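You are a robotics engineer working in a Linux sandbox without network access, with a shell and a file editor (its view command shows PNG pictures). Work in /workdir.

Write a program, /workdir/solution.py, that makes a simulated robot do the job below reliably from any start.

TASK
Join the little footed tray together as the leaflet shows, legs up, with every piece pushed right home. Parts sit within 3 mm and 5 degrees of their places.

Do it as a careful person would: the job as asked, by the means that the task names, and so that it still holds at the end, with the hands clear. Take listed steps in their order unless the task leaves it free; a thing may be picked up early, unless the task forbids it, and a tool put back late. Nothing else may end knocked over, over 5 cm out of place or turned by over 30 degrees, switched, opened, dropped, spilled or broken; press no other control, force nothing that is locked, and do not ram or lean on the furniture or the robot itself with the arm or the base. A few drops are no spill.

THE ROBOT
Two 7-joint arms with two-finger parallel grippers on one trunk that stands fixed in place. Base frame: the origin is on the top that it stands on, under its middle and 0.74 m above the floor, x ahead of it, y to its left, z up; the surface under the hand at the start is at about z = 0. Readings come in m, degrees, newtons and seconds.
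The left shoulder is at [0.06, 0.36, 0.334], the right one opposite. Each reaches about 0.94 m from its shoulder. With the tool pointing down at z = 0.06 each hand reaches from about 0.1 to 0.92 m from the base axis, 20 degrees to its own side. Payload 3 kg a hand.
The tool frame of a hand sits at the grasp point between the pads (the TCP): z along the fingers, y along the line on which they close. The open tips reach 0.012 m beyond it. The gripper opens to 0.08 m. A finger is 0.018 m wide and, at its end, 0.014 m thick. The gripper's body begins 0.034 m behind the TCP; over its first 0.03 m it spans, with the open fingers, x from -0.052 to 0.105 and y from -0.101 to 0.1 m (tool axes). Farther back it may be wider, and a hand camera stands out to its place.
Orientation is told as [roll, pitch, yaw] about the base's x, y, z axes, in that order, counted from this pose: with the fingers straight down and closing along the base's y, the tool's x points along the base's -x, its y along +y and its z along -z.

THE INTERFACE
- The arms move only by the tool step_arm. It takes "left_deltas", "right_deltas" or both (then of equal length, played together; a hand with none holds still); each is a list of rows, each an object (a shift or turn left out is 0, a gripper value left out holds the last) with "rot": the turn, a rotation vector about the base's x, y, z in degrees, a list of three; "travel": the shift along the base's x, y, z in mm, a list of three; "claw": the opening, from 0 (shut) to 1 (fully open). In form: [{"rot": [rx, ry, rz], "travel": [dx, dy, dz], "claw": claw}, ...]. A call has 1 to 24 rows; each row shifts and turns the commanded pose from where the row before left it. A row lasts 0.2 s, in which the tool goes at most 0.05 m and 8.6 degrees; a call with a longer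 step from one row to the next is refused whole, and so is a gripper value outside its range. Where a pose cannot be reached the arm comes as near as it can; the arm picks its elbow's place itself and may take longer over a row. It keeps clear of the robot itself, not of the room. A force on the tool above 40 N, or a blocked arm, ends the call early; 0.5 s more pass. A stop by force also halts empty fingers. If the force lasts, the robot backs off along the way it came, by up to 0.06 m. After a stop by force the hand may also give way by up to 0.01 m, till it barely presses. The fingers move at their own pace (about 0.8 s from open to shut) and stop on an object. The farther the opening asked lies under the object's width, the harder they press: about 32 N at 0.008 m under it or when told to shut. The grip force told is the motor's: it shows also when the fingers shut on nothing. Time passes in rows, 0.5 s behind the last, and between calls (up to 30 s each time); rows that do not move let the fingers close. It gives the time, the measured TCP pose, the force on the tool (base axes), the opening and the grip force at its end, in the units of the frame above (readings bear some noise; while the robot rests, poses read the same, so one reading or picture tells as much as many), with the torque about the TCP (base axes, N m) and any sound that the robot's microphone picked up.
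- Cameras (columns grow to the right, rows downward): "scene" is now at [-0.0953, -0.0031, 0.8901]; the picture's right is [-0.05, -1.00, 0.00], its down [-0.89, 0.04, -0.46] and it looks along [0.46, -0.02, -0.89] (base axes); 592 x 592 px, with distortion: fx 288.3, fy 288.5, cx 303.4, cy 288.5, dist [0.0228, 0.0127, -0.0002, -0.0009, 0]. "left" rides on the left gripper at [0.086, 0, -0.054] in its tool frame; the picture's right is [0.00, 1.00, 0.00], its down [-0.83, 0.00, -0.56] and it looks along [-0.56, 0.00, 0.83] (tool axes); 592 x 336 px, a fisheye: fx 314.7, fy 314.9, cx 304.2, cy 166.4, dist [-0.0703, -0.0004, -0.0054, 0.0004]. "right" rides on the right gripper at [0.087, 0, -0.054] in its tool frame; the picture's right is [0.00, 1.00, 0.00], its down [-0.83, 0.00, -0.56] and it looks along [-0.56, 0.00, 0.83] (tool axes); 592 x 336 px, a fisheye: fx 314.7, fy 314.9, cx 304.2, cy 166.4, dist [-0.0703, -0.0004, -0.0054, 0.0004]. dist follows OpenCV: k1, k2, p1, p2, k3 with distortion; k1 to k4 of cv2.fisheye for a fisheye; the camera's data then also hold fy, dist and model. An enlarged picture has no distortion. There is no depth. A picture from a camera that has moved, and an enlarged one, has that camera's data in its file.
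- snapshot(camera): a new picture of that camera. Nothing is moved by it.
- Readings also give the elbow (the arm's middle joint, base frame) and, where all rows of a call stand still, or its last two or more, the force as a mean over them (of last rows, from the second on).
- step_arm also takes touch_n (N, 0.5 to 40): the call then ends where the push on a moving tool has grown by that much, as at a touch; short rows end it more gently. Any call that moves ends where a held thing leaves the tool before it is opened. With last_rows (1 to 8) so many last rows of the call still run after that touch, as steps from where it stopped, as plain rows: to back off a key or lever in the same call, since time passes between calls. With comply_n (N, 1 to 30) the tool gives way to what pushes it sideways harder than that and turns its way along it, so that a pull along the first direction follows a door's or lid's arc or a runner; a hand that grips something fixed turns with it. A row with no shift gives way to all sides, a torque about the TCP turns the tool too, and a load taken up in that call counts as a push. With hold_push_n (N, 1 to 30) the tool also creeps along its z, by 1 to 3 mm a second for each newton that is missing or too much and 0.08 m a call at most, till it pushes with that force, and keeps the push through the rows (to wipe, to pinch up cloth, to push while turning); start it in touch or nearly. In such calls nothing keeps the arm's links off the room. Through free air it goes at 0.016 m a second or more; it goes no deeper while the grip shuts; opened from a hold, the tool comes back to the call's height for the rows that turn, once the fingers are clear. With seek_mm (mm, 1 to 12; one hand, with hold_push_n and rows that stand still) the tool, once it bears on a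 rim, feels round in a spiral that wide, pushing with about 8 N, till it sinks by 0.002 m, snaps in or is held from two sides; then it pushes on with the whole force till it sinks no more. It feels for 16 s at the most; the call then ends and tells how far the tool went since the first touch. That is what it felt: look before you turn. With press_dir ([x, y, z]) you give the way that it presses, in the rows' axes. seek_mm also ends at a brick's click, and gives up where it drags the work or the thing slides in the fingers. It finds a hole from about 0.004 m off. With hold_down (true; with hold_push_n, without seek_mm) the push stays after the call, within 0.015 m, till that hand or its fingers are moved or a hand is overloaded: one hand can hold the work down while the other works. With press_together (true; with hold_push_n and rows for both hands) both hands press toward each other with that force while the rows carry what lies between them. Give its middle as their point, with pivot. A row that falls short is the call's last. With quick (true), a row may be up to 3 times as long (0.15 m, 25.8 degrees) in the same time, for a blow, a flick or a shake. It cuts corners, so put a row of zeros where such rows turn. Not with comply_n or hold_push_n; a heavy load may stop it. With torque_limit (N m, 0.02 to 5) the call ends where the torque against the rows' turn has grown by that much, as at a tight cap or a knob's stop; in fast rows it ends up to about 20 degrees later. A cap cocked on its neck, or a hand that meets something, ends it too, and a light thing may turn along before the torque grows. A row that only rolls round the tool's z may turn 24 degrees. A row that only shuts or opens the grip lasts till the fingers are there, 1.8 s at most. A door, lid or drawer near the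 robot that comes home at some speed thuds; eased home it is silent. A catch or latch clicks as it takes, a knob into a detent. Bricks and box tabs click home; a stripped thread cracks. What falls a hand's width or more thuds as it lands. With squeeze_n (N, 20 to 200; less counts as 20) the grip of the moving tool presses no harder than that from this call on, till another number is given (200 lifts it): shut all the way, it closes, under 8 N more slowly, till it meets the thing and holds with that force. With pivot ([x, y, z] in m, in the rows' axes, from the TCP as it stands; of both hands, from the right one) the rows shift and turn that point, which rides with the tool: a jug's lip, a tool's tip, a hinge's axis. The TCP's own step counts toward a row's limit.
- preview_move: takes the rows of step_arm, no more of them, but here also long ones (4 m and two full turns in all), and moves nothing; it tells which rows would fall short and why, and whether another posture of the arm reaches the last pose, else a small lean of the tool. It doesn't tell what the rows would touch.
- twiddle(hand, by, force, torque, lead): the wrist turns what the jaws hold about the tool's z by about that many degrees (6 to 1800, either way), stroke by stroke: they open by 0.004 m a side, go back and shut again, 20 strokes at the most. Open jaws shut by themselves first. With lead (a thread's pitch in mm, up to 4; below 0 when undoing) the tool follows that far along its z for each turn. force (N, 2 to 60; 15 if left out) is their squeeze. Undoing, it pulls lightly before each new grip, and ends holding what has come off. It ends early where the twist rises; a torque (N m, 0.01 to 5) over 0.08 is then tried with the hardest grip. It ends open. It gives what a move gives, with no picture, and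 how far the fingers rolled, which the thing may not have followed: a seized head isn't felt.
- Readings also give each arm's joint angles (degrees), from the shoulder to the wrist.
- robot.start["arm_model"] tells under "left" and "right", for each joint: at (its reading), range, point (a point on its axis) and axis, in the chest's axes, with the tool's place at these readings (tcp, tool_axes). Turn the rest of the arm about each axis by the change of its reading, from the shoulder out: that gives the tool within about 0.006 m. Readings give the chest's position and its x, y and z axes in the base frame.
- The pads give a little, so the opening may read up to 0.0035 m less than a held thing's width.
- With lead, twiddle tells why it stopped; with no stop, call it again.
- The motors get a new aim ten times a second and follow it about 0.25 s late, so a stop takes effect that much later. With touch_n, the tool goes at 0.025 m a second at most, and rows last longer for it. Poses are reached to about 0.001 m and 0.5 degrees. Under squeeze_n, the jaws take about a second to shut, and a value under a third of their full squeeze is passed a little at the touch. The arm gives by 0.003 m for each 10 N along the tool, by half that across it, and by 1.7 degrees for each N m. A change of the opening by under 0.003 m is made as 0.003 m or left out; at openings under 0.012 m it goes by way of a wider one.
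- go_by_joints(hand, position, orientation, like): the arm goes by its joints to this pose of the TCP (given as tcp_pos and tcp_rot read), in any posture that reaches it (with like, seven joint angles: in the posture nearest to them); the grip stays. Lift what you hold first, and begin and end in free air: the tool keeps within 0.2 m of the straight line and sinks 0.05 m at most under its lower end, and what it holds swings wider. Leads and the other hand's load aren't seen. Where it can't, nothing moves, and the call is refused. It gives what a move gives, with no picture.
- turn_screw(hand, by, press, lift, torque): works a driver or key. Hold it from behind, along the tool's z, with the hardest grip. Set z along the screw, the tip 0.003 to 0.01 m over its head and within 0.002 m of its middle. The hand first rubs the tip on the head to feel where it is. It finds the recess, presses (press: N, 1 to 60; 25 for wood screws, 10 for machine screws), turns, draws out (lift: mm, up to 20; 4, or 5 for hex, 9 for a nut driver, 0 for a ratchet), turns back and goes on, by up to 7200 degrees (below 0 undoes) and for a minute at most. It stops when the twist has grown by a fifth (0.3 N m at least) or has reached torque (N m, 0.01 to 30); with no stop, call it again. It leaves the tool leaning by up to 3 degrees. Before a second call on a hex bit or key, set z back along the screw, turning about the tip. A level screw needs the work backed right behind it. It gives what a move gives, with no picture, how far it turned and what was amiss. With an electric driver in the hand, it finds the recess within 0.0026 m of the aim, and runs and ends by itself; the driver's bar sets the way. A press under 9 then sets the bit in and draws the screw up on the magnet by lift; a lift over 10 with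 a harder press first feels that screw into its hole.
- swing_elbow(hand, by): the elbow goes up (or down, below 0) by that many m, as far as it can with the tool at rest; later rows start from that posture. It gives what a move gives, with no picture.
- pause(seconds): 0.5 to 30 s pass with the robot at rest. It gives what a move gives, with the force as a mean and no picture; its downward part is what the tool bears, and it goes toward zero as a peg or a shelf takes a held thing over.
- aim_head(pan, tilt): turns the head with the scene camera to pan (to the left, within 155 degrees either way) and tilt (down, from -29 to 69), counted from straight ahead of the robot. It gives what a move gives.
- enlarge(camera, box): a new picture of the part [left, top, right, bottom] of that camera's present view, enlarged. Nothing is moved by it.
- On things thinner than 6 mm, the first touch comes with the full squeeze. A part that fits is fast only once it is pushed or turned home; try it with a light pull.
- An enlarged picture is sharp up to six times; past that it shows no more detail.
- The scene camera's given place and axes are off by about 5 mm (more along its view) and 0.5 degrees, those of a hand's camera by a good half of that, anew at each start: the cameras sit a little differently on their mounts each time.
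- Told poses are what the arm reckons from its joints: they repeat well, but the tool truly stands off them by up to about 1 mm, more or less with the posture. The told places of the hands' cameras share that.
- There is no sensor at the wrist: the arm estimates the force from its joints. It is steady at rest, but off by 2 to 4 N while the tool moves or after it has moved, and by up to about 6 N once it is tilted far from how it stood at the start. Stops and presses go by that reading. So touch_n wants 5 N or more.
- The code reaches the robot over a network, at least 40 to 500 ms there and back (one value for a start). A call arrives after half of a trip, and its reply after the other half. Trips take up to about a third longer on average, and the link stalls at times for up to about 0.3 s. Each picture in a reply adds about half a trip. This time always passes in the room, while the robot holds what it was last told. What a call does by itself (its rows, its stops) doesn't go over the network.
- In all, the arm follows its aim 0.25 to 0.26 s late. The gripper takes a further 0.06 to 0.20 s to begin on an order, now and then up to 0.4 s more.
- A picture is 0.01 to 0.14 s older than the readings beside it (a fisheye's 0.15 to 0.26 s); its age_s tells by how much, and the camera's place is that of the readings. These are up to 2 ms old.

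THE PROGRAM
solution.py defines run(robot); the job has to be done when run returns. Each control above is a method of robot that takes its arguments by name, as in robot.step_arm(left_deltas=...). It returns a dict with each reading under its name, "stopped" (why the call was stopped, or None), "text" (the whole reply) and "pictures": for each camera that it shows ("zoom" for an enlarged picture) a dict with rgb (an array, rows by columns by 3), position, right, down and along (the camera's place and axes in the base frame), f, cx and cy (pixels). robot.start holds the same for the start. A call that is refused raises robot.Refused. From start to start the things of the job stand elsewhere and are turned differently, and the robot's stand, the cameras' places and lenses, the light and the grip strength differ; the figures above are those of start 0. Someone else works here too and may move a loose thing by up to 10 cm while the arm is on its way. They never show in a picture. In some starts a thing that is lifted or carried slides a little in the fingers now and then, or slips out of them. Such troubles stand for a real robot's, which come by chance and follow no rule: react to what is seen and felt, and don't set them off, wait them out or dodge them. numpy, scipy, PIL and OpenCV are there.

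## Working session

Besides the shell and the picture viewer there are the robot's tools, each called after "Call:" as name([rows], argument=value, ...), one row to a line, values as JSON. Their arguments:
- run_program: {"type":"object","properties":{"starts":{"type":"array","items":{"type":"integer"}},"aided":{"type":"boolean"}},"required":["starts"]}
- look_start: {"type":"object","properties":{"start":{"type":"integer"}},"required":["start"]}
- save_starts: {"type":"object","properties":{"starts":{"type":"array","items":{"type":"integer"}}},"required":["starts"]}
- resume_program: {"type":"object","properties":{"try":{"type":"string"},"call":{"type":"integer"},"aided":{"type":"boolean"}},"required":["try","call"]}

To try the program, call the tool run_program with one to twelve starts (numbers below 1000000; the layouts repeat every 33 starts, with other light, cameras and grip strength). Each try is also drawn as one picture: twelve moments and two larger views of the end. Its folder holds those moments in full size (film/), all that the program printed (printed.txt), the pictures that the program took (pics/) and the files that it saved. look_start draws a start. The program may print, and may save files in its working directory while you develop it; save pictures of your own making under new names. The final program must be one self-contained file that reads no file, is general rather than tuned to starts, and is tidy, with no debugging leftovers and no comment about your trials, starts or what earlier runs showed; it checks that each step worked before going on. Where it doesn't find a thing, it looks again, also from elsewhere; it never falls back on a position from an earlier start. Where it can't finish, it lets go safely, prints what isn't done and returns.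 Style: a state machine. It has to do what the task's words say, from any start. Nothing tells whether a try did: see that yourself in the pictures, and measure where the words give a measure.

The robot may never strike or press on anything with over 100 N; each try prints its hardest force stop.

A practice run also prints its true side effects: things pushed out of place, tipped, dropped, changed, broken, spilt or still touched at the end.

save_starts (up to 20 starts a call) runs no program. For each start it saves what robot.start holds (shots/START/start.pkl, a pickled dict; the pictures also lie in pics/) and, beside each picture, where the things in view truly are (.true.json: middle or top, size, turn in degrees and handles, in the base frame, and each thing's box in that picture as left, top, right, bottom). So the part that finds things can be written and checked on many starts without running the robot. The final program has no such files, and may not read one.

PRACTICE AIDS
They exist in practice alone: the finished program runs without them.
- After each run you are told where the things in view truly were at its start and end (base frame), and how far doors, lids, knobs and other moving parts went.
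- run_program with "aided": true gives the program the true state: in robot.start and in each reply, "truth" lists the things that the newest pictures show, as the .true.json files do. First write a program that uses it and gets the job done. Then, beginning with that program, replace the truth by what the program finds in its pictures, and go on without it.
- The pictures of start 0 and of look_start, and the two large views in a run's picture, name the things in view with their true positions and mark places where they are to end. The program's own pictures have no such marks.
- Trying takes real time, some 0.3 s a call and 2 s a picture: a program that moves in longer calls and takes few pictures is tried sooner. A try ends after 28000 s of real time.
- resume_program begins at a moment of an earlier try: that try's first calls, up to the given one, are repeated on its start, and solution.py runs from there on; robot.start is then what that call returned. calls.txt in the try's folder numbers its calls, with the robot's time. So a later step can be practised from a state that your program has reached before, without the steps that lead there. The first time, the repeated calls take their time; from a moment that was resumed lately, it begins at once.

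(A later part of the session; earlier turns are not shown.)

```bash
cd /workdir && cat build.sh && wc -l src/* && cat src/a_geometry.py src/b_kinds.py
```

```text
#!/bin/bash
# build.sh [dev|final] [extra.py]
cd /workdir
if [ "$1" = final ]; then cat src/[a-y]_*.py > solution.py; else cat src/[a-y]_*.py src/z_dev.py $2 > solution.py; fi
python -c "import solution" && wc -l solution.py
  266 src/a_geometry.py
  103 src/b_kinds.py
  274 src/c_vision.py
  141 src/d_hunt.py
  224 src/e_arm.py
  222 src/f_plan.py
  403 src/g_states.py
   80 src/z_dev.py
 1713 total
"""Joins the little footed tray, legs up, in the order of its leaflet.

Lengths are in millimetres, angles in degrees and poses are 4x4 matrices in the base frame.
Every thing has a block model whose edges are fitted to the pictures; the same models keep the
hands clear. A state machine (class Assembler) takes the pieces one by one from look to check.
"""
import itertools
from collections import Counter, namedtuple
from functools import lru_cache

import cv2
import numpy as np
from scipy.optimize import linear_sum_assignment
from scipy.spatial.transform import Rotation

# ---------------------------------------------------------------------------------------------
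# Geometry
# ---------------------------------------------------------------------------------------------

X, Y, Z = np.eye(3)


def unit(vectors):
    return vectors / np.maximum(np.linalg.norm(vectors, axis=-1, keepdims=True), 1e-9)


def pose(position=(0, 0, 0), axes=np.eye(3)):
    result = np.eye(4)
    result[:3, :3], result[:3, 3] = axes, position
    return result


def shift(x=0.0, y=0.0, z=0.0):
    return pose((x, y, z))


def motion(twist):
    """The pose for a shift (first three numbers) and a rotation vector (last three)."""
    return pose(twist[:3], Rotation.from_rotvec(twist[3:], degrees=True).as_matrix())


def turn(axis, angle):
    return motion(np.r_[0, 0, 0, np.asarray(axis) * angle])


def inverse(frame):
    return pose(-frame[:3, :3].T @ frame[:3, 3], frame[:3, :3].T)


def transform(frame, points):
    return points @ frame[:3, :3].T + frame[:3, 3]


def difference(start, end):
    """Shift and rotation vector, in base axes, that lead from one pose to the other."""
    rotation = Rotation.from_matrix(end[:3, :3] @ start[:3, :3].T)
    return np.r_[end[:3, 3] - start[:3, 3], rotation.as_rotvec(degrees=True)]


def displaced(frame, twist):
    """The pose after a shift and a rotation about its own origin, both in base axes."""
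    return pose(frame[:3, 3] + twist[:3], motion(twist)[:3, :3] @ frame[:3, :3])


def apart(first, second):
    """Distance and angle between two poses."""
    return np.linalg.norm(difference(first, second).reshape(2, 3), axis=1)


def angle_between(first, second):
    return np.degrees(np.arccos(np.clip(unit(first) @ unit(second), -1, 1)))


def swing(start, end):
    """The shortest rotation that takes one direction to the other."""
    return turn(unit(np.cross(start, end)), angle_between(start, end))


def heading(vector):
    return np.degrees(np.arctan2(vector[1], vector[0]))


def wrapped(angle, middle=0.0):
    return (angle - middle + 180) % 360 - 180 + middle


def levelled(frame):
    """The pose that stands flat on the table below the given one."""
    return shift(*frame[:2, 3]) @ turn(Z, heading(frame[:3, 0]))


def ramp(value, low, high):
    return np.clip((value - low) / (high - low), 0, 1)


# ---------------------------------------------------------------------------------------------
# Block models
# ---------------------------------------------------------------------------------------------

PLAIN, VAGUE, RED = 0.0, 0.5, 1.0  # how red a surface looks; the pieces are lacquered red


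def block(length, width, bottom, top, x=0.0, y=0.0, tone=RED):
    return [x - length / 2, y - width / 2, bottom, x + length / 2, y + width / 2, top, tone]


def loop(corners):
    return list(zip(corners, corners[1:] + corners[:1]))


def rim(box, z):
    x0, y0, _, x1, y1 = box[:5]
    return loop([(x0, y0, z), (x1, y0, z), (x1, y1, z), (x0, y1, z)])


def wireframe(box):
    bottom, top = rim(box, box[2]), rim(box, box[5])
    return bottom + top + [(low[0], high[0]) for low, high in zip(bottom, top)]


class Shape:
    """Axis-parallel blocks, and points along the lines that show as edges in a picture."""

    def __init__(self, blocks, lines=(), slack=1.0):
        self.blocks = np.array(blocks, float)
        self.low, self.high, self.tones = self.blocks[:, :3], self.blocks[:, 3:6], self.blocks[:, 6]
        self.bounds = self.low.min(0), self.high.max(0)
        self.middle = np.mean(self.bounds, 0)
        self.corners = np.array(list(itertools.product(*np.transpose(self.bounds))))
        self.lines = np.array(lines, float).reshape(-1, 2, 3)
        self.slack = slack  # how deep a line may lie within the blocks
        points, tangents = [], []
        for start, end in self.lines:
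            count = int(np.clip(np.sqrt(np.linalg.norm(end - start)) * 1.5, 2, 22))
            points += [start + (end - start) * (k + 1) / (count + 1) for k in range(count)]
            tangents += [unit(end - start)] * count
        self.points, self.tangents = np.reshape(points, (-1, 3)), np.reshape(tangents, (-1, 3))


class Thing:
    def __init__(self, name, shape, where):
        self.name, self.shape, self.pose = name, shape, where

    @property
    def middle(self):
        return transform(self.pose, self.shape.middle)


def entry_depths(origin, rays, low, high):
    """Where each ray enters each block; infinite where it misses."""
    steps = 1 / np.where(np.abs(rays) < 1e-9, 1e-9, rays)
    near, far = 0.0, np.inf
    for axis in range(3):
        first = steps[:, axis, None] * (low[:, axis] - origin[axis])
        second = steps[:, axis, None] * (high[:, axis] - origin[axis])
        near = np.maximum(near, np.minimum(first, second))
        far = np.minimum(far, np.maximum(first, second))
    return np.where(near < far, near, np.inf)


def cast(origin, rays, things):
    """Depth and tone of what each ray meets first."""
    depth, tone = np.full(len(rays), np.inf), np.full(len(rays), PLAIN)
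    for thing in things:
        shape = thing.shape
        start, local = transform(inverse(thing.pose), origin), rays @ thing.pose[:3, :3]
        outer = entry_depths(start, local, shape.bounds[0][None], shape.bounds[1][None])[:, 0]
        index = np.flatnonzero(outer < depth)
        depths = entry_depths(start, local[index], shape.low, shape.high)
        nearer = depths.min(1) < depth[index]
        depth[index[nearer]] = depths.min(1)[nearer]
        tone[index[nearer]] = shape.tones[depths.argmin(1)[nearer]]
    return depth, tone


def clearance(shape, poses, things):
    """The least room between a shape, at any of the poses, and the things (separating axes)."""
    least = 100.0
    for thing in things:
        local = inverse(thing.pose) @ np.reshape(poses, (-1, 4, 4))
        corners = shape.corners @ local[:, :3, :3].transpose(0, 2, 1) + local[:, None, :3, 3]
        low, high = thing.shape.bounds
        local = local[np.maximum(corners.min(1) - high, low - corners.max(1)).max(1) < least]
        if not len(local):
            continue
        own = local[:, :3, :3].transpose(0, 2, 1)
        fixed = np.broadcast_to(np.eye(3), own.shape)
        crossed = unit(np.cross(own[:, :, None], fixed[:, None])).reshape(-1, 9, 3)
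        axes = np.concatenate([own, fixed, crossed], 1).transpose(0, 2, 1)
        middles = (shape.low + shape.high) / 2 @ own + local[:, None, :3, 3]
        radii = (shape.high - shape.low) / 2 @ np.abs(own @ axes)
        other_middles = (thing.shape.low + thing.shape.high) / 2 @ axes
        other_radii = (thing.shape.high - thing.shape.low) / 2 @ np.abs(axes)
        gaps = np.abs((middles @ axes)[:, :, None] - other_middles[:, None])
        gaps -= radii[:, :, None] + other_radii[:, None]
        usable = np.linalg.norm(axes, axis=1)[:, None, None] > 0.5
        least = min(least, np.where(usable, gaps, -np.inf).max(3).min())
    return least


# ---------------------------------------------------------------------------------------------
# The tray, its boards and its leaflet. A shape's origin is the middle of its underside.
# ---------------------------------------------------------------------------------------------

APRON_PROFILE = ((0, .12, .2, .31, .4, .49, .6, .75, .85, 1),
                 (33.3, 31.4, 29.2, 32.1, 33.4, 32.7, 30.6, 36.2, 38.5, 39.9))


def panel_shape():
    plate = block(269.7, 203.6, 0, 20)
    holes = [block(12.5, 12.5, 19, 20.05, x, y, VAGUE) for x in (-103, 103) for y in (-70, 70)]
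    holes += [block(159.6, 8, 19, 20.05, 0, y, VAGUE) for y in (-70, 70)]
    holes += [block(8, 93.8, 19, 20.05, x, 0, VAGUE) for x in (-103, 103)]
    return Shape([plate] + holes, [line for box in [plate] + holes for line in rim(box, 20)])


def apron_shape(length):
    half = [(share * length / 2, height) for share, height in zip(*APRON_PROFILE)]
    top = [(-x, height) for x, height in half[:0:-1]] + half
    tongue = block(length - 24, 8, 0, 8, tone=PLAIN)
    blocks = [block(x1 - x0, 8, 8, (z0 + z1) / 2, (x0 + x1) / 2)
              for (x0, z0), (x1, z1) in zip(top, top[1:])]
    lines = rim(tongue, 0)
    for y in (-4, 4):
        lines += loop([(-length / 2, y, 8.8)] + [(x, y, z) for x, z in top] + [(length / 2, y, 8.8)])
        lines += [((x, y, 0), (x, y, 8)) for x in (tongue[0], tongue[3])]
    for x in (-length / 2, length / 2):
        for z in (8.8, half[-1][1]):
            lines += [((x, -4, z), (x, 0, z)), ((x, 0, z), (x, 4, z))] * 2
    return Shape(blocks + [tongue], lines, slack=3.0)


def leg_shape():
    blocks = [block(12, 12, 0, 8, tone=PLAIN), block(21.2, 21.2, 8.6, 62.5), block(16, 16, 62.5, 106.8),
              block(10, 10, 106.8, 119.6, tone=PLAIN)]
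    return Shape(blocks, [line for box in blocks for line in wireframe(box)])


def bar_shape(length, width, height, hole, spacing):
    bar = block(length, width, 0, height)
    holes = [block(hole, hole, -0.05, height + 0.05, x, 0, VAGUE) for x in (-spacing, spacing)]
    rims = [line for box in holes for z in (0, height) for line in rim(box, z)]
    return Shape([bar] + holes, wireframe(bar) + rims)


def board_shape():
    plate = block(269.7, 284.2, 0, 7.6, tone=PLAIN)
    rests = ((8, 22, 16, 50, 116), (10, 37, 16, 71, 55), (26, 26, 18, 100, -2),
             (12, 22, 17, 50, -55), (12, 22, 17, 30, -112))
    blocks = [block(length, width, 8, top, side * x, y, PLAIN)
              for length, width, top, x, y in rests for side in (-1, 1)]
    return Shape([plate] + blocks, rim(plate, 7.6))


def leaflet_shape():
    plate = block(420, 193, 0, 4, tone=VAGUE)
    steps = np.linspace((-96.5, 2), (55, 263), 21)
    sheet = [[-210, y0 - 2, z0, 210, y1 + 2, z1, VAGUE] for (y0, z0), (y1, z1) in zip(steps, steps[1:])]
    edges = loop([(-210, -96.5, 2), (210, -96.5, 2), (210, 55, 263), (-210, 55, 263)])
    edges += [((-210, 96.5, 4), (210, 96.5, 4))] + [((x, -20, 4), (x, 96.5, 4)) for x in (-210, 210)]
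    edges += [((x, 90, 4), (x, 50, 130)) for x in (-126, 126)]
    return Shape([plate] + sheet, edges, slack=400.0)


PANEL, BOARD, LEAFLET = panel_shape(), board_shape(), leaflet_shape()
LEAFLET_ZONE = Shape(LEAFLET.blocks + [-4, -4, 0, 4, 4, 4, 0])

# A hold: the axis that the fingers close along, the point between them, the width there, and a
# cost. Long pieces are best held off their middle, so that the hand's camera sees their near end.
Hold = namedtuple('Hold', 'axis point width cost')


class Kind:
    """One sort of piece: its shape, its places on the panel and how it may be held."""

    def __init__(self, name, shape, places, symmetries, holds, entry, shelf=(), long_axis=X):
        self.name, self.shape, self.places, self.symmetries = name, shape, places, symmetries
        self.holds = holds
        self.entry = entry  # how far above its place it first meets the joint
        self.shelf = shelf  # where such pieces are laid out on a board
        self.long_axis = long_axis


def row_of_holds(axis, height, width, offsets):
    return [Hold(axis, np.array([side * x, 0, height]), width, 0.15 * rank)
            for rank, x in enumerate(offsets) for side in (-1, 1)]


def apron_holds(length, offsets):
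    return row_of_holds(Y, 24.0, 8, offsets) + row_of_holds(Z, 16.5, 33, [0.2 * length])


def bar_holds(width, height, offsets):
    return row_of_holds(Y, height / 2, width, offsets) + row_of_holds(Z, height / 2, height, offsets)


HALF_TURNS = [np.eye(4), turn(Z, 180)]
QUARTER_TURNS = [turn(Z, angle) for angle in (0, 90, 180, 270)]
CROSSWISE = turn(Z, 90)


def either_way_up(height):
    return HALF_TURNS + [spin @ shift(z=height) @ turn(X, 180) for spin in HALF_TURNS]


LONG_APRON = Kind('long apron', apron_shape(182.7), [shift(0, y, 12) for y in (-70, 70)], HALF_TURNS,
                  apron_holds(183, (14, 36)), 8, [shift(0, -55, 8)])
SHORT_APRON = Kind('short apron', apron_shape(116.7), [shift(x, 0, 12) @ CROSSWISE for x in (-103, 103)],
                   HALF_TURNS, apron_holds(117, (2, 24, 36)), 8, [shift(0, -112, 8)])
LEG = Kind('leg', leg_shape(), [shift(x, y, 12) for x in (-103, 103) for y in (-70, 70)], QUARTER_TURNS,
           [Hold(axis, np.array([0, 0, z]), width, cost) for axis in (X, Y)
            for z, width, cost in ((95.0, 16, 0), (80.0, 16, 0.3), (40.0, 22, 0.5))],
           8, [shift(x, -2, 10) for x in (-100, 100)], long_axis=Z)
STRETCHER = Kind('stretcher', bar_shape(237.6, 26.7, 10.5, 17, 103), [shift(0, y, 75.6) for y in (-70, 70)],
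                 either_way_up(10.5), bar_holds(26.7, 10.5, (40, 50, 60, 2)), 57, [shift(0, 55, 16.4)])
RUNNER = Kind('foot runner', bar_shape(189.6, 21.9, 13.8, 10.6, 70),
              [shift(x, 0, 120.3) @ CROSSWISE for x in (-103, 103)],
              either_way_up(13.8), bar_holds(21.9, 13.8, (4, 18, 32, 46)), 13)
LEAFLET_ORDER = (LONG_APRON, SHORT_APRON, LEG, STRETCHER, RUNNER)


def loaded_board_shape():
    """A board with the pieces that have a stand on it."""
    loads = [(kind.shape, where[:3, 3]) for kind in LEAFLET_ORDER for where in kind.shelf] + [(BOARD, np.zeros(3))]
    return Shape(np.concatenate([shape.blocks + np.r_[offset, offset, 0] for shape, offset in loads]),
                 np.concatenate([shape.lines + offset for shape, offset in loads]), slack=2.0)


LOADED_BOARD = loaded_board_shape()


class Piece(Thing):
    def __init__(self, kind, where):
        super().__init__(kind.name, kind.shape, where)
        self.kind = kind
        self.place = None  # its number among the kind's places, once it is joined
        self.lost = False
        self.failures = 0


# ---------------------------------------------------------------------------------------------
# The robot's own body
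# ---------------------------------------------------------------------------------------------

FULL_OPENING = 80.0
FINGER_TIP = 12.0
TOOL_DOWN = pose(axes=np.diag([-1.0, 1.0, -1.0]))
HAND_CAMERA = np.array([86.0, 0.0, -54.0])
HAND_CAMERA_AXIS = np.array([-0.563, 0.0, 0.827])

PALM = Shape([block(46, 202, -105, -34, tone=VAGUE), block(64, 64, -110, -88, tone=VAGUE),
              block(90, 90, -200, -106, tone=VAGUE), block(66, 160, -146, -106, 55, tone=VAGUE),
              block(36, 28, -81, -43, 93, tone=VAGUE), block(62, 16, -98, -63, 53, tone=VAGUE),
              block(32, 36, -79, -40, -38, tone=VAGUE)])
WRIST_CENTRE = np.array([88.0, 0.0, -207.0])
WRIST = Shape([block(200, 160, -290, -145, 55, tone=VAGUE)])  # its x points to the shoulder


@lru_cache(maxsize=None)
def fingers_shape(gap):
    return Shape([block(18, thickness, top, bottom, 0, side * (gap + thickness) / 2, PLAIN)
                  for thickness, top, bottom in ((14, -12, FINGER_TIP), (21, -22, -12), (27, -34, -22))
                  for side in (-1, 1)])


TABLE = Thing('table', Shape([block(4000, 4000, -100, 0, tone=PLAIN)]), np.eye(4))
TRUNK = Thing('trunk', Shape([block(130, 130, 0, 420, tone=VAGUE)]
                             + [block(230, 190, 0, 140, 20, y, VAGUE) for y in (-360, 360)]
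                             + [block(150, 150, 140, 420, 60, y, VAGUE) for y in (-360, 360)]), np.eye(4))
```

```bash
cd /workdir && cat src/c_vision.py src/d_hunt.py
```

```text
# ---------------------------------------------------------------------------------------------
# Pictures, and fitting the models to them
# ---------------------------------------------------------------------------------------------

SEEN = 0.45  # the agreement from which a thing counts as being where it was fitted
MOUNT_DOUBT = np.array([4, 4, 5, 0.5, 0.5, 0.5])  # of a camera's told pose, in its own axes
SHOT_DOUBT = np.array([0.5, 0.5, 0.5, 0.07, 0.07, 0.07])  # what differs from picture to picture


def camera_pose(picture):
    axes = np.transpose([picture[name] for name in ('right', 'down', 'along')])
    return pose(np.array(picture['position']) * 1000, Rotation.from_matrix(axes).as_matrix())


def undistorted(picture):
    """The picture as a pinhole camera would take it: colours, valid pixels, focal length, centre."""
    rgb, focal = picture['rgb'], picture['f']
    centre = np.array([picture['cx'], picture['cy']])
    size, valid = np.array(rgb.shape[1::-1]), np.ones(rgb.shape[:2], np.uint8)
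    if picture.get('model') not in ('fisheye', 'radial'):
        return rgb, valid, focal, centre
    fisheye = picture['model'] == 'fisheye'
    border = np.array([90, 24]) * fisheye
    lens = np.array([[focal, 0, centre[0]], [0, picture['fy'], centre[1]], [0, 0, 1]])
    centre = centre + border
    pinhole = np.array([[focal, 0, centre[0]], [0, focal, centre[1]], [0, 0, 1]])
    make_maps = cv2.fisheye.initUndistortRectifyMap if fisheye else cv2.initUndistortRectifyMap
    maps = make_maps(lens, np.array(picture['dist'], float), np.eye(3), pinhole,
                     tuple(int(n) for n in size + 2 * border), cv2.CV_32FC1)
    rgb = cv2.remap(rgb, *maps, cv2.INTER_CUBIC, borderMode=cv2.BORDER_REPLICATE)
    return rgb, cv2.remap(valid, *maps, cv2.INTER_NEAREST), focal, centre


class View:
    """A picture with its camera's pose. The mount error is shared by all views of a camera."""

    def __init__(self, picture, mount_error, screens=()):
        rgb, valid, self.focal, self.centre = undistorted(picture)
        self.told = camera_pose(picture)
        self.mount_error, self.shot_error = mount_error, np.zeros(6)
        self.screens = list(screens)  # parts of the robot that hide things
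        self.valid = cv2.erode(valid, np.ones((7, 7), np.uint8), borderValue=0).astype(np.float32)
        rgb = rgb.astype(np.float32)
        redness = np.log(cv2.GaussianBlur(rgb, (0, 0), 0.8) + 12) @ np.float32([1, -1.6, 0.6])
        counts, steps = np.histogram(redness, 22, (-0.14, 0.08))
        self.image = np.dstack([rgb, redness - np.float32(steps[counts.argmax()] + 0.005)])

    @property
    def pose(self):
        return self.told @ motion(self.mount_error + self.shot_error)

    def project(self, points):
        local = transform(inverse(self.pose), points)
        return local[..., :2] / np.maximum(local[..., 2:], 1) * self.focal + self.centre

    def rays(self, pixels):
        local = np.c_[(pixels - self.centre) / self.focal, np.ones(len(pixels))]
        return unit(local) @ self.pose[:3, :3].T


def lookup(image, pixels, border=cv2.BORDER_CONSTANT):
    """The image's values at an array (rows, columns, 2) of pixel positions."""
    return cv2.remap(image, pixels.astype(np.float32), None, cv2.INTER_LINEAR, borderMode=border)


class Edges:
    """The edge points of some things that a view can see, and the picture's edges near each."""

    PEAKS = 8

    def __init__(self, view, things, scenery):
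        self.view, self.things = view, things
        points = np.concatenate([transform(t.pose, t.shape.points) for t in things])
        tangents = np.concatenate([t.shape.tangents @ t.pose[:3, :3].T for t in things])
        owners = np.concatenate([np.full(len(t.shape.points), n) for n, t in enumerate(things)])
        slacks = np.array([t.shape.slack for t in things])[owners]
        solids = things + [t for t in scenery if t not in things] + view.screens
        eye = view.pose[:3, 3]
        ranges, rays = np.linalg.norm(points - eye, axis=1), unit(points - eye)
        across = np.cross(rays, tangents)
        seen = (lookup(view.valid, view.project(points)[None])[0] > 0.99) & (rays @ view.pose[:3, 2] > 0.3)
        seen &= (np.linalg.norm(across, axis=1) > 0.2) & (points[:, 2] > -3)
        seen[seen] = cast(eye, rays[seen], solids)[0] > (ranges - slacks)[seen]
        self.points, self.tangents, self.owners = points[seen], tangents[seen], owners[seen]
        across = unit(across[seen])
        self.pixels = view.project(self.points)
        along = unit(view.project(self.points + 0.1 * self.tangents) - self.pixels)
        normal = along[:, ::-1] * [1, -1]
        scale = ((view.project(self.points + 0.1 * across) - self.pixels) * normal).sum(1, keepdims=True) * 10
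        stride = np.hypot(1, 0.25 * scale)  # a pixel, or more where rounded corners show up close
        self.along, self.normal = along * stride, normal * stride
        self.gradient = across * scale / stride  # strides along the normal for each mm of shift
        self.tones = [cast(eye, view.rays(self.pixels + side * self.normal), solids)[1] for side in (-2, 2)]
        self.offsets = self.strengths = None

    def jacobian(self, frame):
        """Strides that each point moves along its normal for a twist about the given frame."""
        moments = np.radians(np.cross(self.points - frame[:3, 3], self.gradient))
        return np.c_[self.gradient @ frame[:3, :3], moments @ frame[:3, :3]]

    def scan(self, reach):
        """Finds the strongest edges along each normal; those with the wrong colours count less."""
        steps = np.arange(-int(reach) - 4, int(reach) + 4.1, 0.5)
        line = self.pixels[:, None] + self.normal[:, None] * steps[:, None]
        profile = np.mean([lookup(self.view.image, line + side * self.along[:, None], cv2.BORDER_REPLICATE)
                           for side in (-2, -1, 0, 1, 2)], 0)
        rgb, redness = profile[..., :3], profile[..., 3]
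        slope = np.linalg.norm(rgb[:, 7:-4] - rgb[:, 4:-7], axis=2)
        slope = (slope[:, 1:] + slope[:, :-1]) / 2
        left, middle, right = slope[:, :-2], slope[:, 1:-1], slope[:, 2:]
        offsets = steps[7:-7] + 0.25 * (left - right) / np.minimum(left - 2 * middle + right, -1e-6)
        contrast = middle / (rgb[:, 7:-7].mean(2) + 40)
        strengths = contrast ** 2 / (contrast ** 2 + 0.13 ** 2) * (middle > left) * (middle >= right)
        before, after = redness[:, 2:-12], redness[:, 12:-2]
        first, second = (tone[:, None] for tone in self.tones)
        fitting = np.select(
            [np.abs(first - second) == 1, np.maximum(first, second) == RED, first + second == PLAIN],
            [ramp((before - after) * (first - second), -0.03, 0.08), ramp(np.maximum(before, after), 0.03, 0.14),
             1 - ramp(np.maximum(before, after), 0.08, 0.2)], 1.0)
        strengths = strengths * (0.12 + 0.88 * fitting)
        best = np.argsort(-strengths, axis=1)[:, :self.PEAKS]
        self.offsets, self.strengths = (np.take_along_axis(a, best, 1) for a in (offsets, strengths))

    def likelihoods(self, moved, blur):
        return self.strengths * np.exp(-0.5 * np.minimum(((self.offsets - moved[:, None]) / blur) ** 2, 60))


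class Shifting:
    """Unknown: a rigid motion of some things, with its doubt along and about the frame's axes."""

    def __init__(self, things, doubt, frame=None):
        self.things, self.doubt, self.value = things, np.array(doubt, float), np.zeros(6)
        self.frame = shift(*things[0].middle) if frame is None else frame

    def jacobian(self, edges):
        moved = np.array([thing in self.things for thing in edges.things])[edges.owners]
        return edges.jacobian(self.frame) * moved[:, None] if moved.any() else None

    def advance(self, step):
        change = self.frame @ motion(step) @ inverse(self.frame)
        for thing in self.things:
            thing.pose = change @ thing.pose
        self.frame, self.value = change @ self.frame, self.value + step


class CameraError:
    """Unknown: the error of a camera's mount or of a single shot (value is that very array)."""

    def __init__(self, value, doubt):
        self.value, self.doubt = value, np.array(doubt, float)

    def jacobian(self, edges):
        view = edges.view
        return -edges.jacobian(view.pose) if self.value is view.mount_error or self.value is view.shot_error else None

    def advance(self, step):
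        self.value += step


def climb(score, starts, steps, rounds, rng):
    """Random hill climbing from many starts at once; gives the results, best first."""
    for number in range(rounds):
        noise = rng.normal(size=(len(starts), 12, 6)) * steps * 0.82 ** number
        noise *= rng.random(noise.shape) < 0.6
        noise[:, 0] = 0
        trials = starts[:, None] + noise
        scores = score(trials.reshape(-1, 6)).reshape(len(starts), -1)
        starts = trials[np.arange(len(starts)), scores.argmax(1)]
    return starts[np.argsort(-scores.max(1))]


def visible_edges(views, things, scenery):
    return [edges for edges in (Edges(view, things, scenery) for view in views) if len(edges.points)]


def search(views, things, scenery, unknown, share):
    """Finds the best value of one unknown within a share of its doubt."""
    rng, spread, terms = np.random.default_rng(0), unknown.doubt * share, []
    for edges in visible_edges(views, things, scenery):
        jacobian = unknown.jacobian(edges)
        if jacobian is None:
            continue
        reach = int(np.clip(2.5 * np.percentile(np.linalg.norm(jacobian * spread, axis=1), 85), 4, 70))
        edges.scan(reach)
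        chosen = rng.permutation(len(jacobian))[:350]
        table = np.transpose([edges.likelihoods(np.full(len(jacobian), step), max(1, reach / 16)).max(1)
                              for step in range(-reach, reach + 1)])
        terms.append((jacobian[chosen], np.pad(table[chosen], ((0, 0), (1, 1))), reach))
    if not terms:
        return

    def score(steps):
        total = sum(table[np.arange(len(table)), np.clip(steps @ jacobian.T + reach + 1.5, 0, 2 * reach + 2)
                          .astype(int)].mean(1) for jacobian, table, reach in terms)
        return total / len(terms) - 0.004 * (((steps + unknown.value) / unknown.doubt) ** 2).sum(1)

    starts = np.r_[np.zeros((1, 6)), rng.normal(size=(2500, 6)) * spread * rng.uniform(0.2, 1.3, (2500, 1))]
    starts = starts[np.argsort(-score(starts))[:24]]
    unknown.advance(climb(score, starts, spread * 0.4, 14, rng)[0])


def refine(views, things, scenery, unknowns, blurs=(1.5, 0.8)):
    """Adjusts all the unknowns together, each edge point drawn to the picture's edges near it."""
    stiffness = np.concatenate([unknown.doubt for unknown in unknowns]) ** -2.0
    for blur in blurs:
        terms = []
        for edges in visible_edges(views, things, scenery):
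            edges.scan(3 * blur + 1)
            parts = [(n, unknown.jacobian(edges)) for n, unknown in enumerate(unknowns)]
            parts = [(np.arange(6) + 6 * n, jacobian) for n, jacobian in parts if jacobian is not None]
            if parts:
                terms.append((edges, np.concatenate([p[0] for p in parts]), np.hstack([p[1] for p in parts])))
        values, step = np.concatenate([unknown.value for unknown in unknowns]), np.zeros(len(stiffness))
        for width in np.linspace(blur, 0.6 * blur, 6):
            matrix, vector = np.diag(stiffness), -stiffness * values
            for edges, columns, jacobian in terms:
                shares = edges.likelihoods(jacobian @ step[columns], width)
                shares /= shares.sum(1, keepdims=True) + 0.25
                matrix[np.ix_(columns, columns)] += jacobian.T * shares.sum(1) @ jacobian
                vector[columns] += jacobian.T @ (shares * edges.offsets).sum(1)
            step = np.linalg.solve(matrix, vector)
        for unknown, part in zip(unknowns, step.reshape(-1, 6)):
            unknown.advance(part)


def agreement(views, thing, scenery):
    """How well the pictures show the thing at its pose, 0 to 1; edges of each direction count alike."""
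    matches, directions = [], []
    for edges in visible_edges(views, [thing], scenery):
        edges.scan(3)
        matches.append(edges.likelihoods(np.zeros(len(edges.points)), 1.1).max(1))
        directions.append(np.abs(edges.tangents @ thing.pose[:3, :3]).argmax(1))
    if not matches:
        return 0.0
    matches, directions = np.concatenate(matches), np.concatenate(directions)
    counts, sums = np.bincount(directions, minlength=3), np.bincount(directions, matches, 3)
    weights = np.minimum(counts, 15 * len(views))
    return float(weights @ (sums / np.maximum(counts, 1)) / max(weights.sum(), 15))


def exposure(views, thing, scenery):
    """How much of the thing the views should show: edge points seen, for each that it has."""
    sharp = sum(ramp(np.linalg.norm(edges.gradient, axis=1), 0.3, 0.8).sum()
                for edges in visible_edges(views, [thing], scenery))
    return sharp / len(thing.shape.points)


def fit(views, things, scenery, unknown):
    """Searches and refines one unknown."""
    for share in (1.0, 0.3):
        search(views, things, scenery, unknown, share)
    refine(views, things, scenery, [unknown])


def track(views, things, scenery, doubt, frame=None):
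    """Moves the things together to where the pictures show them; gives the first one's agreement."""
    fit(views, things, scenery, Shifting(things, doubt, frame))
    return agreement(views, things[0], scenery)


def follow(views, things, scenery, doubts, frame=None):
    """Tracks things that have most likely stayed put: a wider doubt has to fit clearly better."""
    before, results = [thing.pose for thing in things], []
    for rank, doubt in enumerate(doubts):
        quality = track(views, things, scenery, doubt, frame)
        results.append((quality - 0.06 * rank, quality, [thing.pose for thing in things]))
        for thing, where in zip(things, before):
            thing.pose = where
    _, quality, poses = max(results, key=lambda result: result[0])
    for thing, where in zip(things, poses if quality > SEEN else before):
        thing.pose = where
    return quality > SEEN


# ---------------------------------------------------------------------------------------------
# Finding a thing whose pose is not known
# ---------------------------------------------------------------------------------------------

STANDING_DOUBT = np.array([6, 6, 1.0, 0.2, 0.2, 2])  # of a thing that stands flat on the table
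LOOSE_DOUBT = np.array([3, 3, 3, 5, 2.5, 2])  # of a piece that lies anyhow; x runs along the piece


class Clues:
    """What a view shows beyond the known things: red patches, and edges with their directions."""

    def __init__(self, view, known):
        self.view = view
        height, width = view.valid.shape
        pixels = np.stack(np.meshgrid(np.arange(0, width, 2), np.arange(0, height, 2)), -1) + 0.5
        rays, eye = view.rays(pixels.reshape(-1, 2)), view.pose[:3, 3]

        def mask(flags):
            coarse = cv2.dilate(flags.reshape(pixels.shape[:2]).astype(np.float32), np.ones((3, 3)))
            return cv2.resize(coarse, (width, height))

        unhidden = view.valid * (1 - mask(np.isfinite(cast(eye, rays, view.screens)[0])))
        colour = (2 * ramp(view.image[..., 3], 0.05, 0.2) - 1) * (1 - mask(cast(eye, rays, known)[1] > PLAIN))
        rgb = cv2.GaussianBlur(view.image[..., :3], (0, 0), 1.0)
        across, down = (np.gradient(rgb, axis=axis) / (rgb.mean(2, keepdims=True) + 40) for axis in (1, 0))
        xx, yy, xy = (across * across).sum(2), (down * down).sum(2), (across * down).sum(2)
        lines = np.dstack([yy - xx, -2 * xy]) / (xx + yy + 0.04 ** 2)[..., None]
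        novel = np.ones_like(unhidden)
        for edges in visible_edges([view], known, []) if known else []:
            for pixel, along in zip(edges.pixels, edges.along):
                cv2.line(novel, *(tuple(int(n) for n in pixel + side * along) for side in (-9, 9)), 0.0, 5)
        self.map = cv2.GaussianBlur(np.dstack([colour, lines * novel[..., None]]).astype(np.float32)
                                    * unhidden[..., None], (0, 0), 1.5)

    def edge_samples(self, count, red, rng):
        """Pairs of rays through random edge pixels and their neighbours along the edge."""
        weights = np.linalg.norm(self.map[..., 1:], axis=2) ** 3 + 1e-9
        if red:
            weights *= 0.05 + (cv2.dilate(self.map[..., 0], np.ones((7, 7))) > 0.5)
        rows, columns = np.unravel_index(rng.choice(weights.size, count, p=weights.ravel() / weights.sum()),
                                         weights.shape)
        angles = np.arctan2(self.map[rows, columns, 2], self.map[rows, columns, 1]) / 2
        pixels = np.c_[columns, rows]
        return self.view.rays(pixels), self.view.rays(pixels + np.c_[np.cos(angles), np.sin(angles)])

    def support(self, inner, starts, ends):
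        """Evidence for each of many poses, given its inner points and short bits of its edges."""
        pixels = self.view.project(starts)
        along = unit(self.view.project(ends) - pixels)
        lines = lookup(self.map, pixels)
        score = 1.5 * (lines[..., 1] * (2 * along[..., 0] ** 2 - 1)
                       + lines[..., 2] * 2 * along[..., 0] * along[..., 1]).mean(1)
        return score + lookup(self.map, self.view.project(inner))[..., 0].mean(1) if inner.size else score


def red_points(shape, count, rng):
    volumes = (shape.high - shape.low).prod(1) * (shape.tones == RED)
    if not volumes.any():
        return np.zeros((0, 3))
    chosen = rng.choice(len(volumes), count, p=volumes / volumes.sum())
    return rng.uniform(shape.low[chosen], shape.high[chosen])


def guesses(views, thing, known, centre, radius, count=8):
    """Likely poses of a thing within a radius of a point. Pieces may lie anyhow, others stand flat."""
    rng, shape, loose = np.random.default_rng(0), thing.shape, isinstance(thing, Piece)
    clues = [Clues(view, known) for view in views]
    model = lengthwise(thing)
    chosen = rng.choice(len(shape.points), 90)
    inner, corners, starts, ends = (
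        transform(inverse(model), points) for points in
        (red_points(shape, 50, rng), shape.corners, shape.points[chosen], (shape.points + shape.tangents)[chosen]))

    def placed(states, points):
        axes = Rotation.from_euler('xyz', states[:, 3:], degrees=True).as_matrix()
        return (points @ axes.transpose(0, 2, 1) + states[:, None, :3]).astype(np.float32)

    def score(states):
        sets = [placed(states, points) for points in (inner, starts, ends)]
        sunk = np.maximum(-placed(states, corners)[..., 2].min(1) - 2, 0)
        return np.mean([clue.support(*sets) for clue in clues], 0) - 0.1 * sunk

    seeds = []
    for clue in clues:
        number = 60000 // len(clues)
        states, eye = np.zeros((number, 6)), clue.view.pose[:3, 3]
        if loose:
            anyhow = rng.random((3, number)) < 0.35
            states[:, 3] = 90 * rng.integers(4, size=number) + anyhow[0] * rng.uniform(-45, 45, number)
            states[:, 4] = anyhow[1] * rng.normal(0, 12, number)
            if thing.kind.long_axis is Z:
                states[:, 4] += rng.choice([0, 0, -90, 90], number)
            states[:, 2] = np.where(anyhow[2], rng.exponential(30, number), rng.choice([0, 8, 16, 20], number))
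        states[:, 2] -= placed(states * [0, 0, 0, 1, 1, 1], corners)[..., 2].min(1)
        pick = rng.integers(len(starts), size=number)
        tilts = Rotation.from_euler('xyz', states[:, 3:], degrees=True)
        spot, tangent = tilts.apply(starts[pick]), tilts.apply((ends - starts)[pick])
        hit, beside = (eye + rays * ((states[:, 2] + spot[:, 2] - eye[2]) / np.minimum(rays[:, 2], -0.05))[:, None]
                       for rays in clue.edge_samples(number, inner.size > 0, rng))
        states[:, 5] = heading((beside - hit).T) - heading(tangent.T) + rng.choice([0, 180], number)
        states[:, :2] = (hit - Rotation.from_euler('z', states[:, 5:], degrees=True).apply(spot))[:, :2]
        seeds.append(states[np.linalg.norm(states[:, :2] - centre[:2], axis=1) < radius])
    seeds = rng.permutation(np.concatenate(seeds))[:15000]
    if not len(seeds):
        return []
    steps = np.array([6, 6, 4, 10, 3, 3]) if loose else np.array([10, 10, 0, 0, 0, 3])
    found = []
    for state in climb(score, seeds[np.argsort(-score(seeds))[:120]], steps, 14, rng):
        where = pose(state[:3], Rotation.from_euler('xyz', state[3:], degrees=True).as_matrix()) @ inverse(model)
        if len(found) < count and not any(coincide(thing, where, other) for other in found):
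            found.append(where)
    return found


def lengthwise(thing):
    """The frame, in the thing's own, that lies at its middle with x along its length."""
    return shift(*thing.shape.middle) @ swing(X, thing.kind.long_axis if isinstance(thing, Piece) else X)


def coincide(thing, first, second, distance=8.0, angle=10.0):
    """Whether two poses of a thing look alike, given its symmetry."""
    symmetries = thing.kind.symmetries if isinstance(thing, Piece) else HALF_TURNS[:1 + (thing.shape is PANEL)]
    middle = shift(*thing.shape.middle)
    return any((apart(first @ spin @ middle, second @ middle) < (distance, angle)).all() for spin in symmetries)


def hunt(views, thing, known, centre, radius):
    """Puts the thing at the best pose that the views offer and gives its agreement with them."""
    best, best_pose = 0.0, thing.pose
    for where in guesses(views, thing, known, centre, radius):
        thing.pose = where
        if isinstance(thing, Piece):
            quality = track(views, [thing], known, LOOSE_DOUBT, where @ lengthwise(thing))
        else:
            quality = track(views, [thing], known, STANDING_DOUBT)
        if quality > best and clearance(thing.shape, thing.pose, known) > -5:
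            best, best_pose = quality, thing.pose
    thing.pose = best_pose
    return best
```

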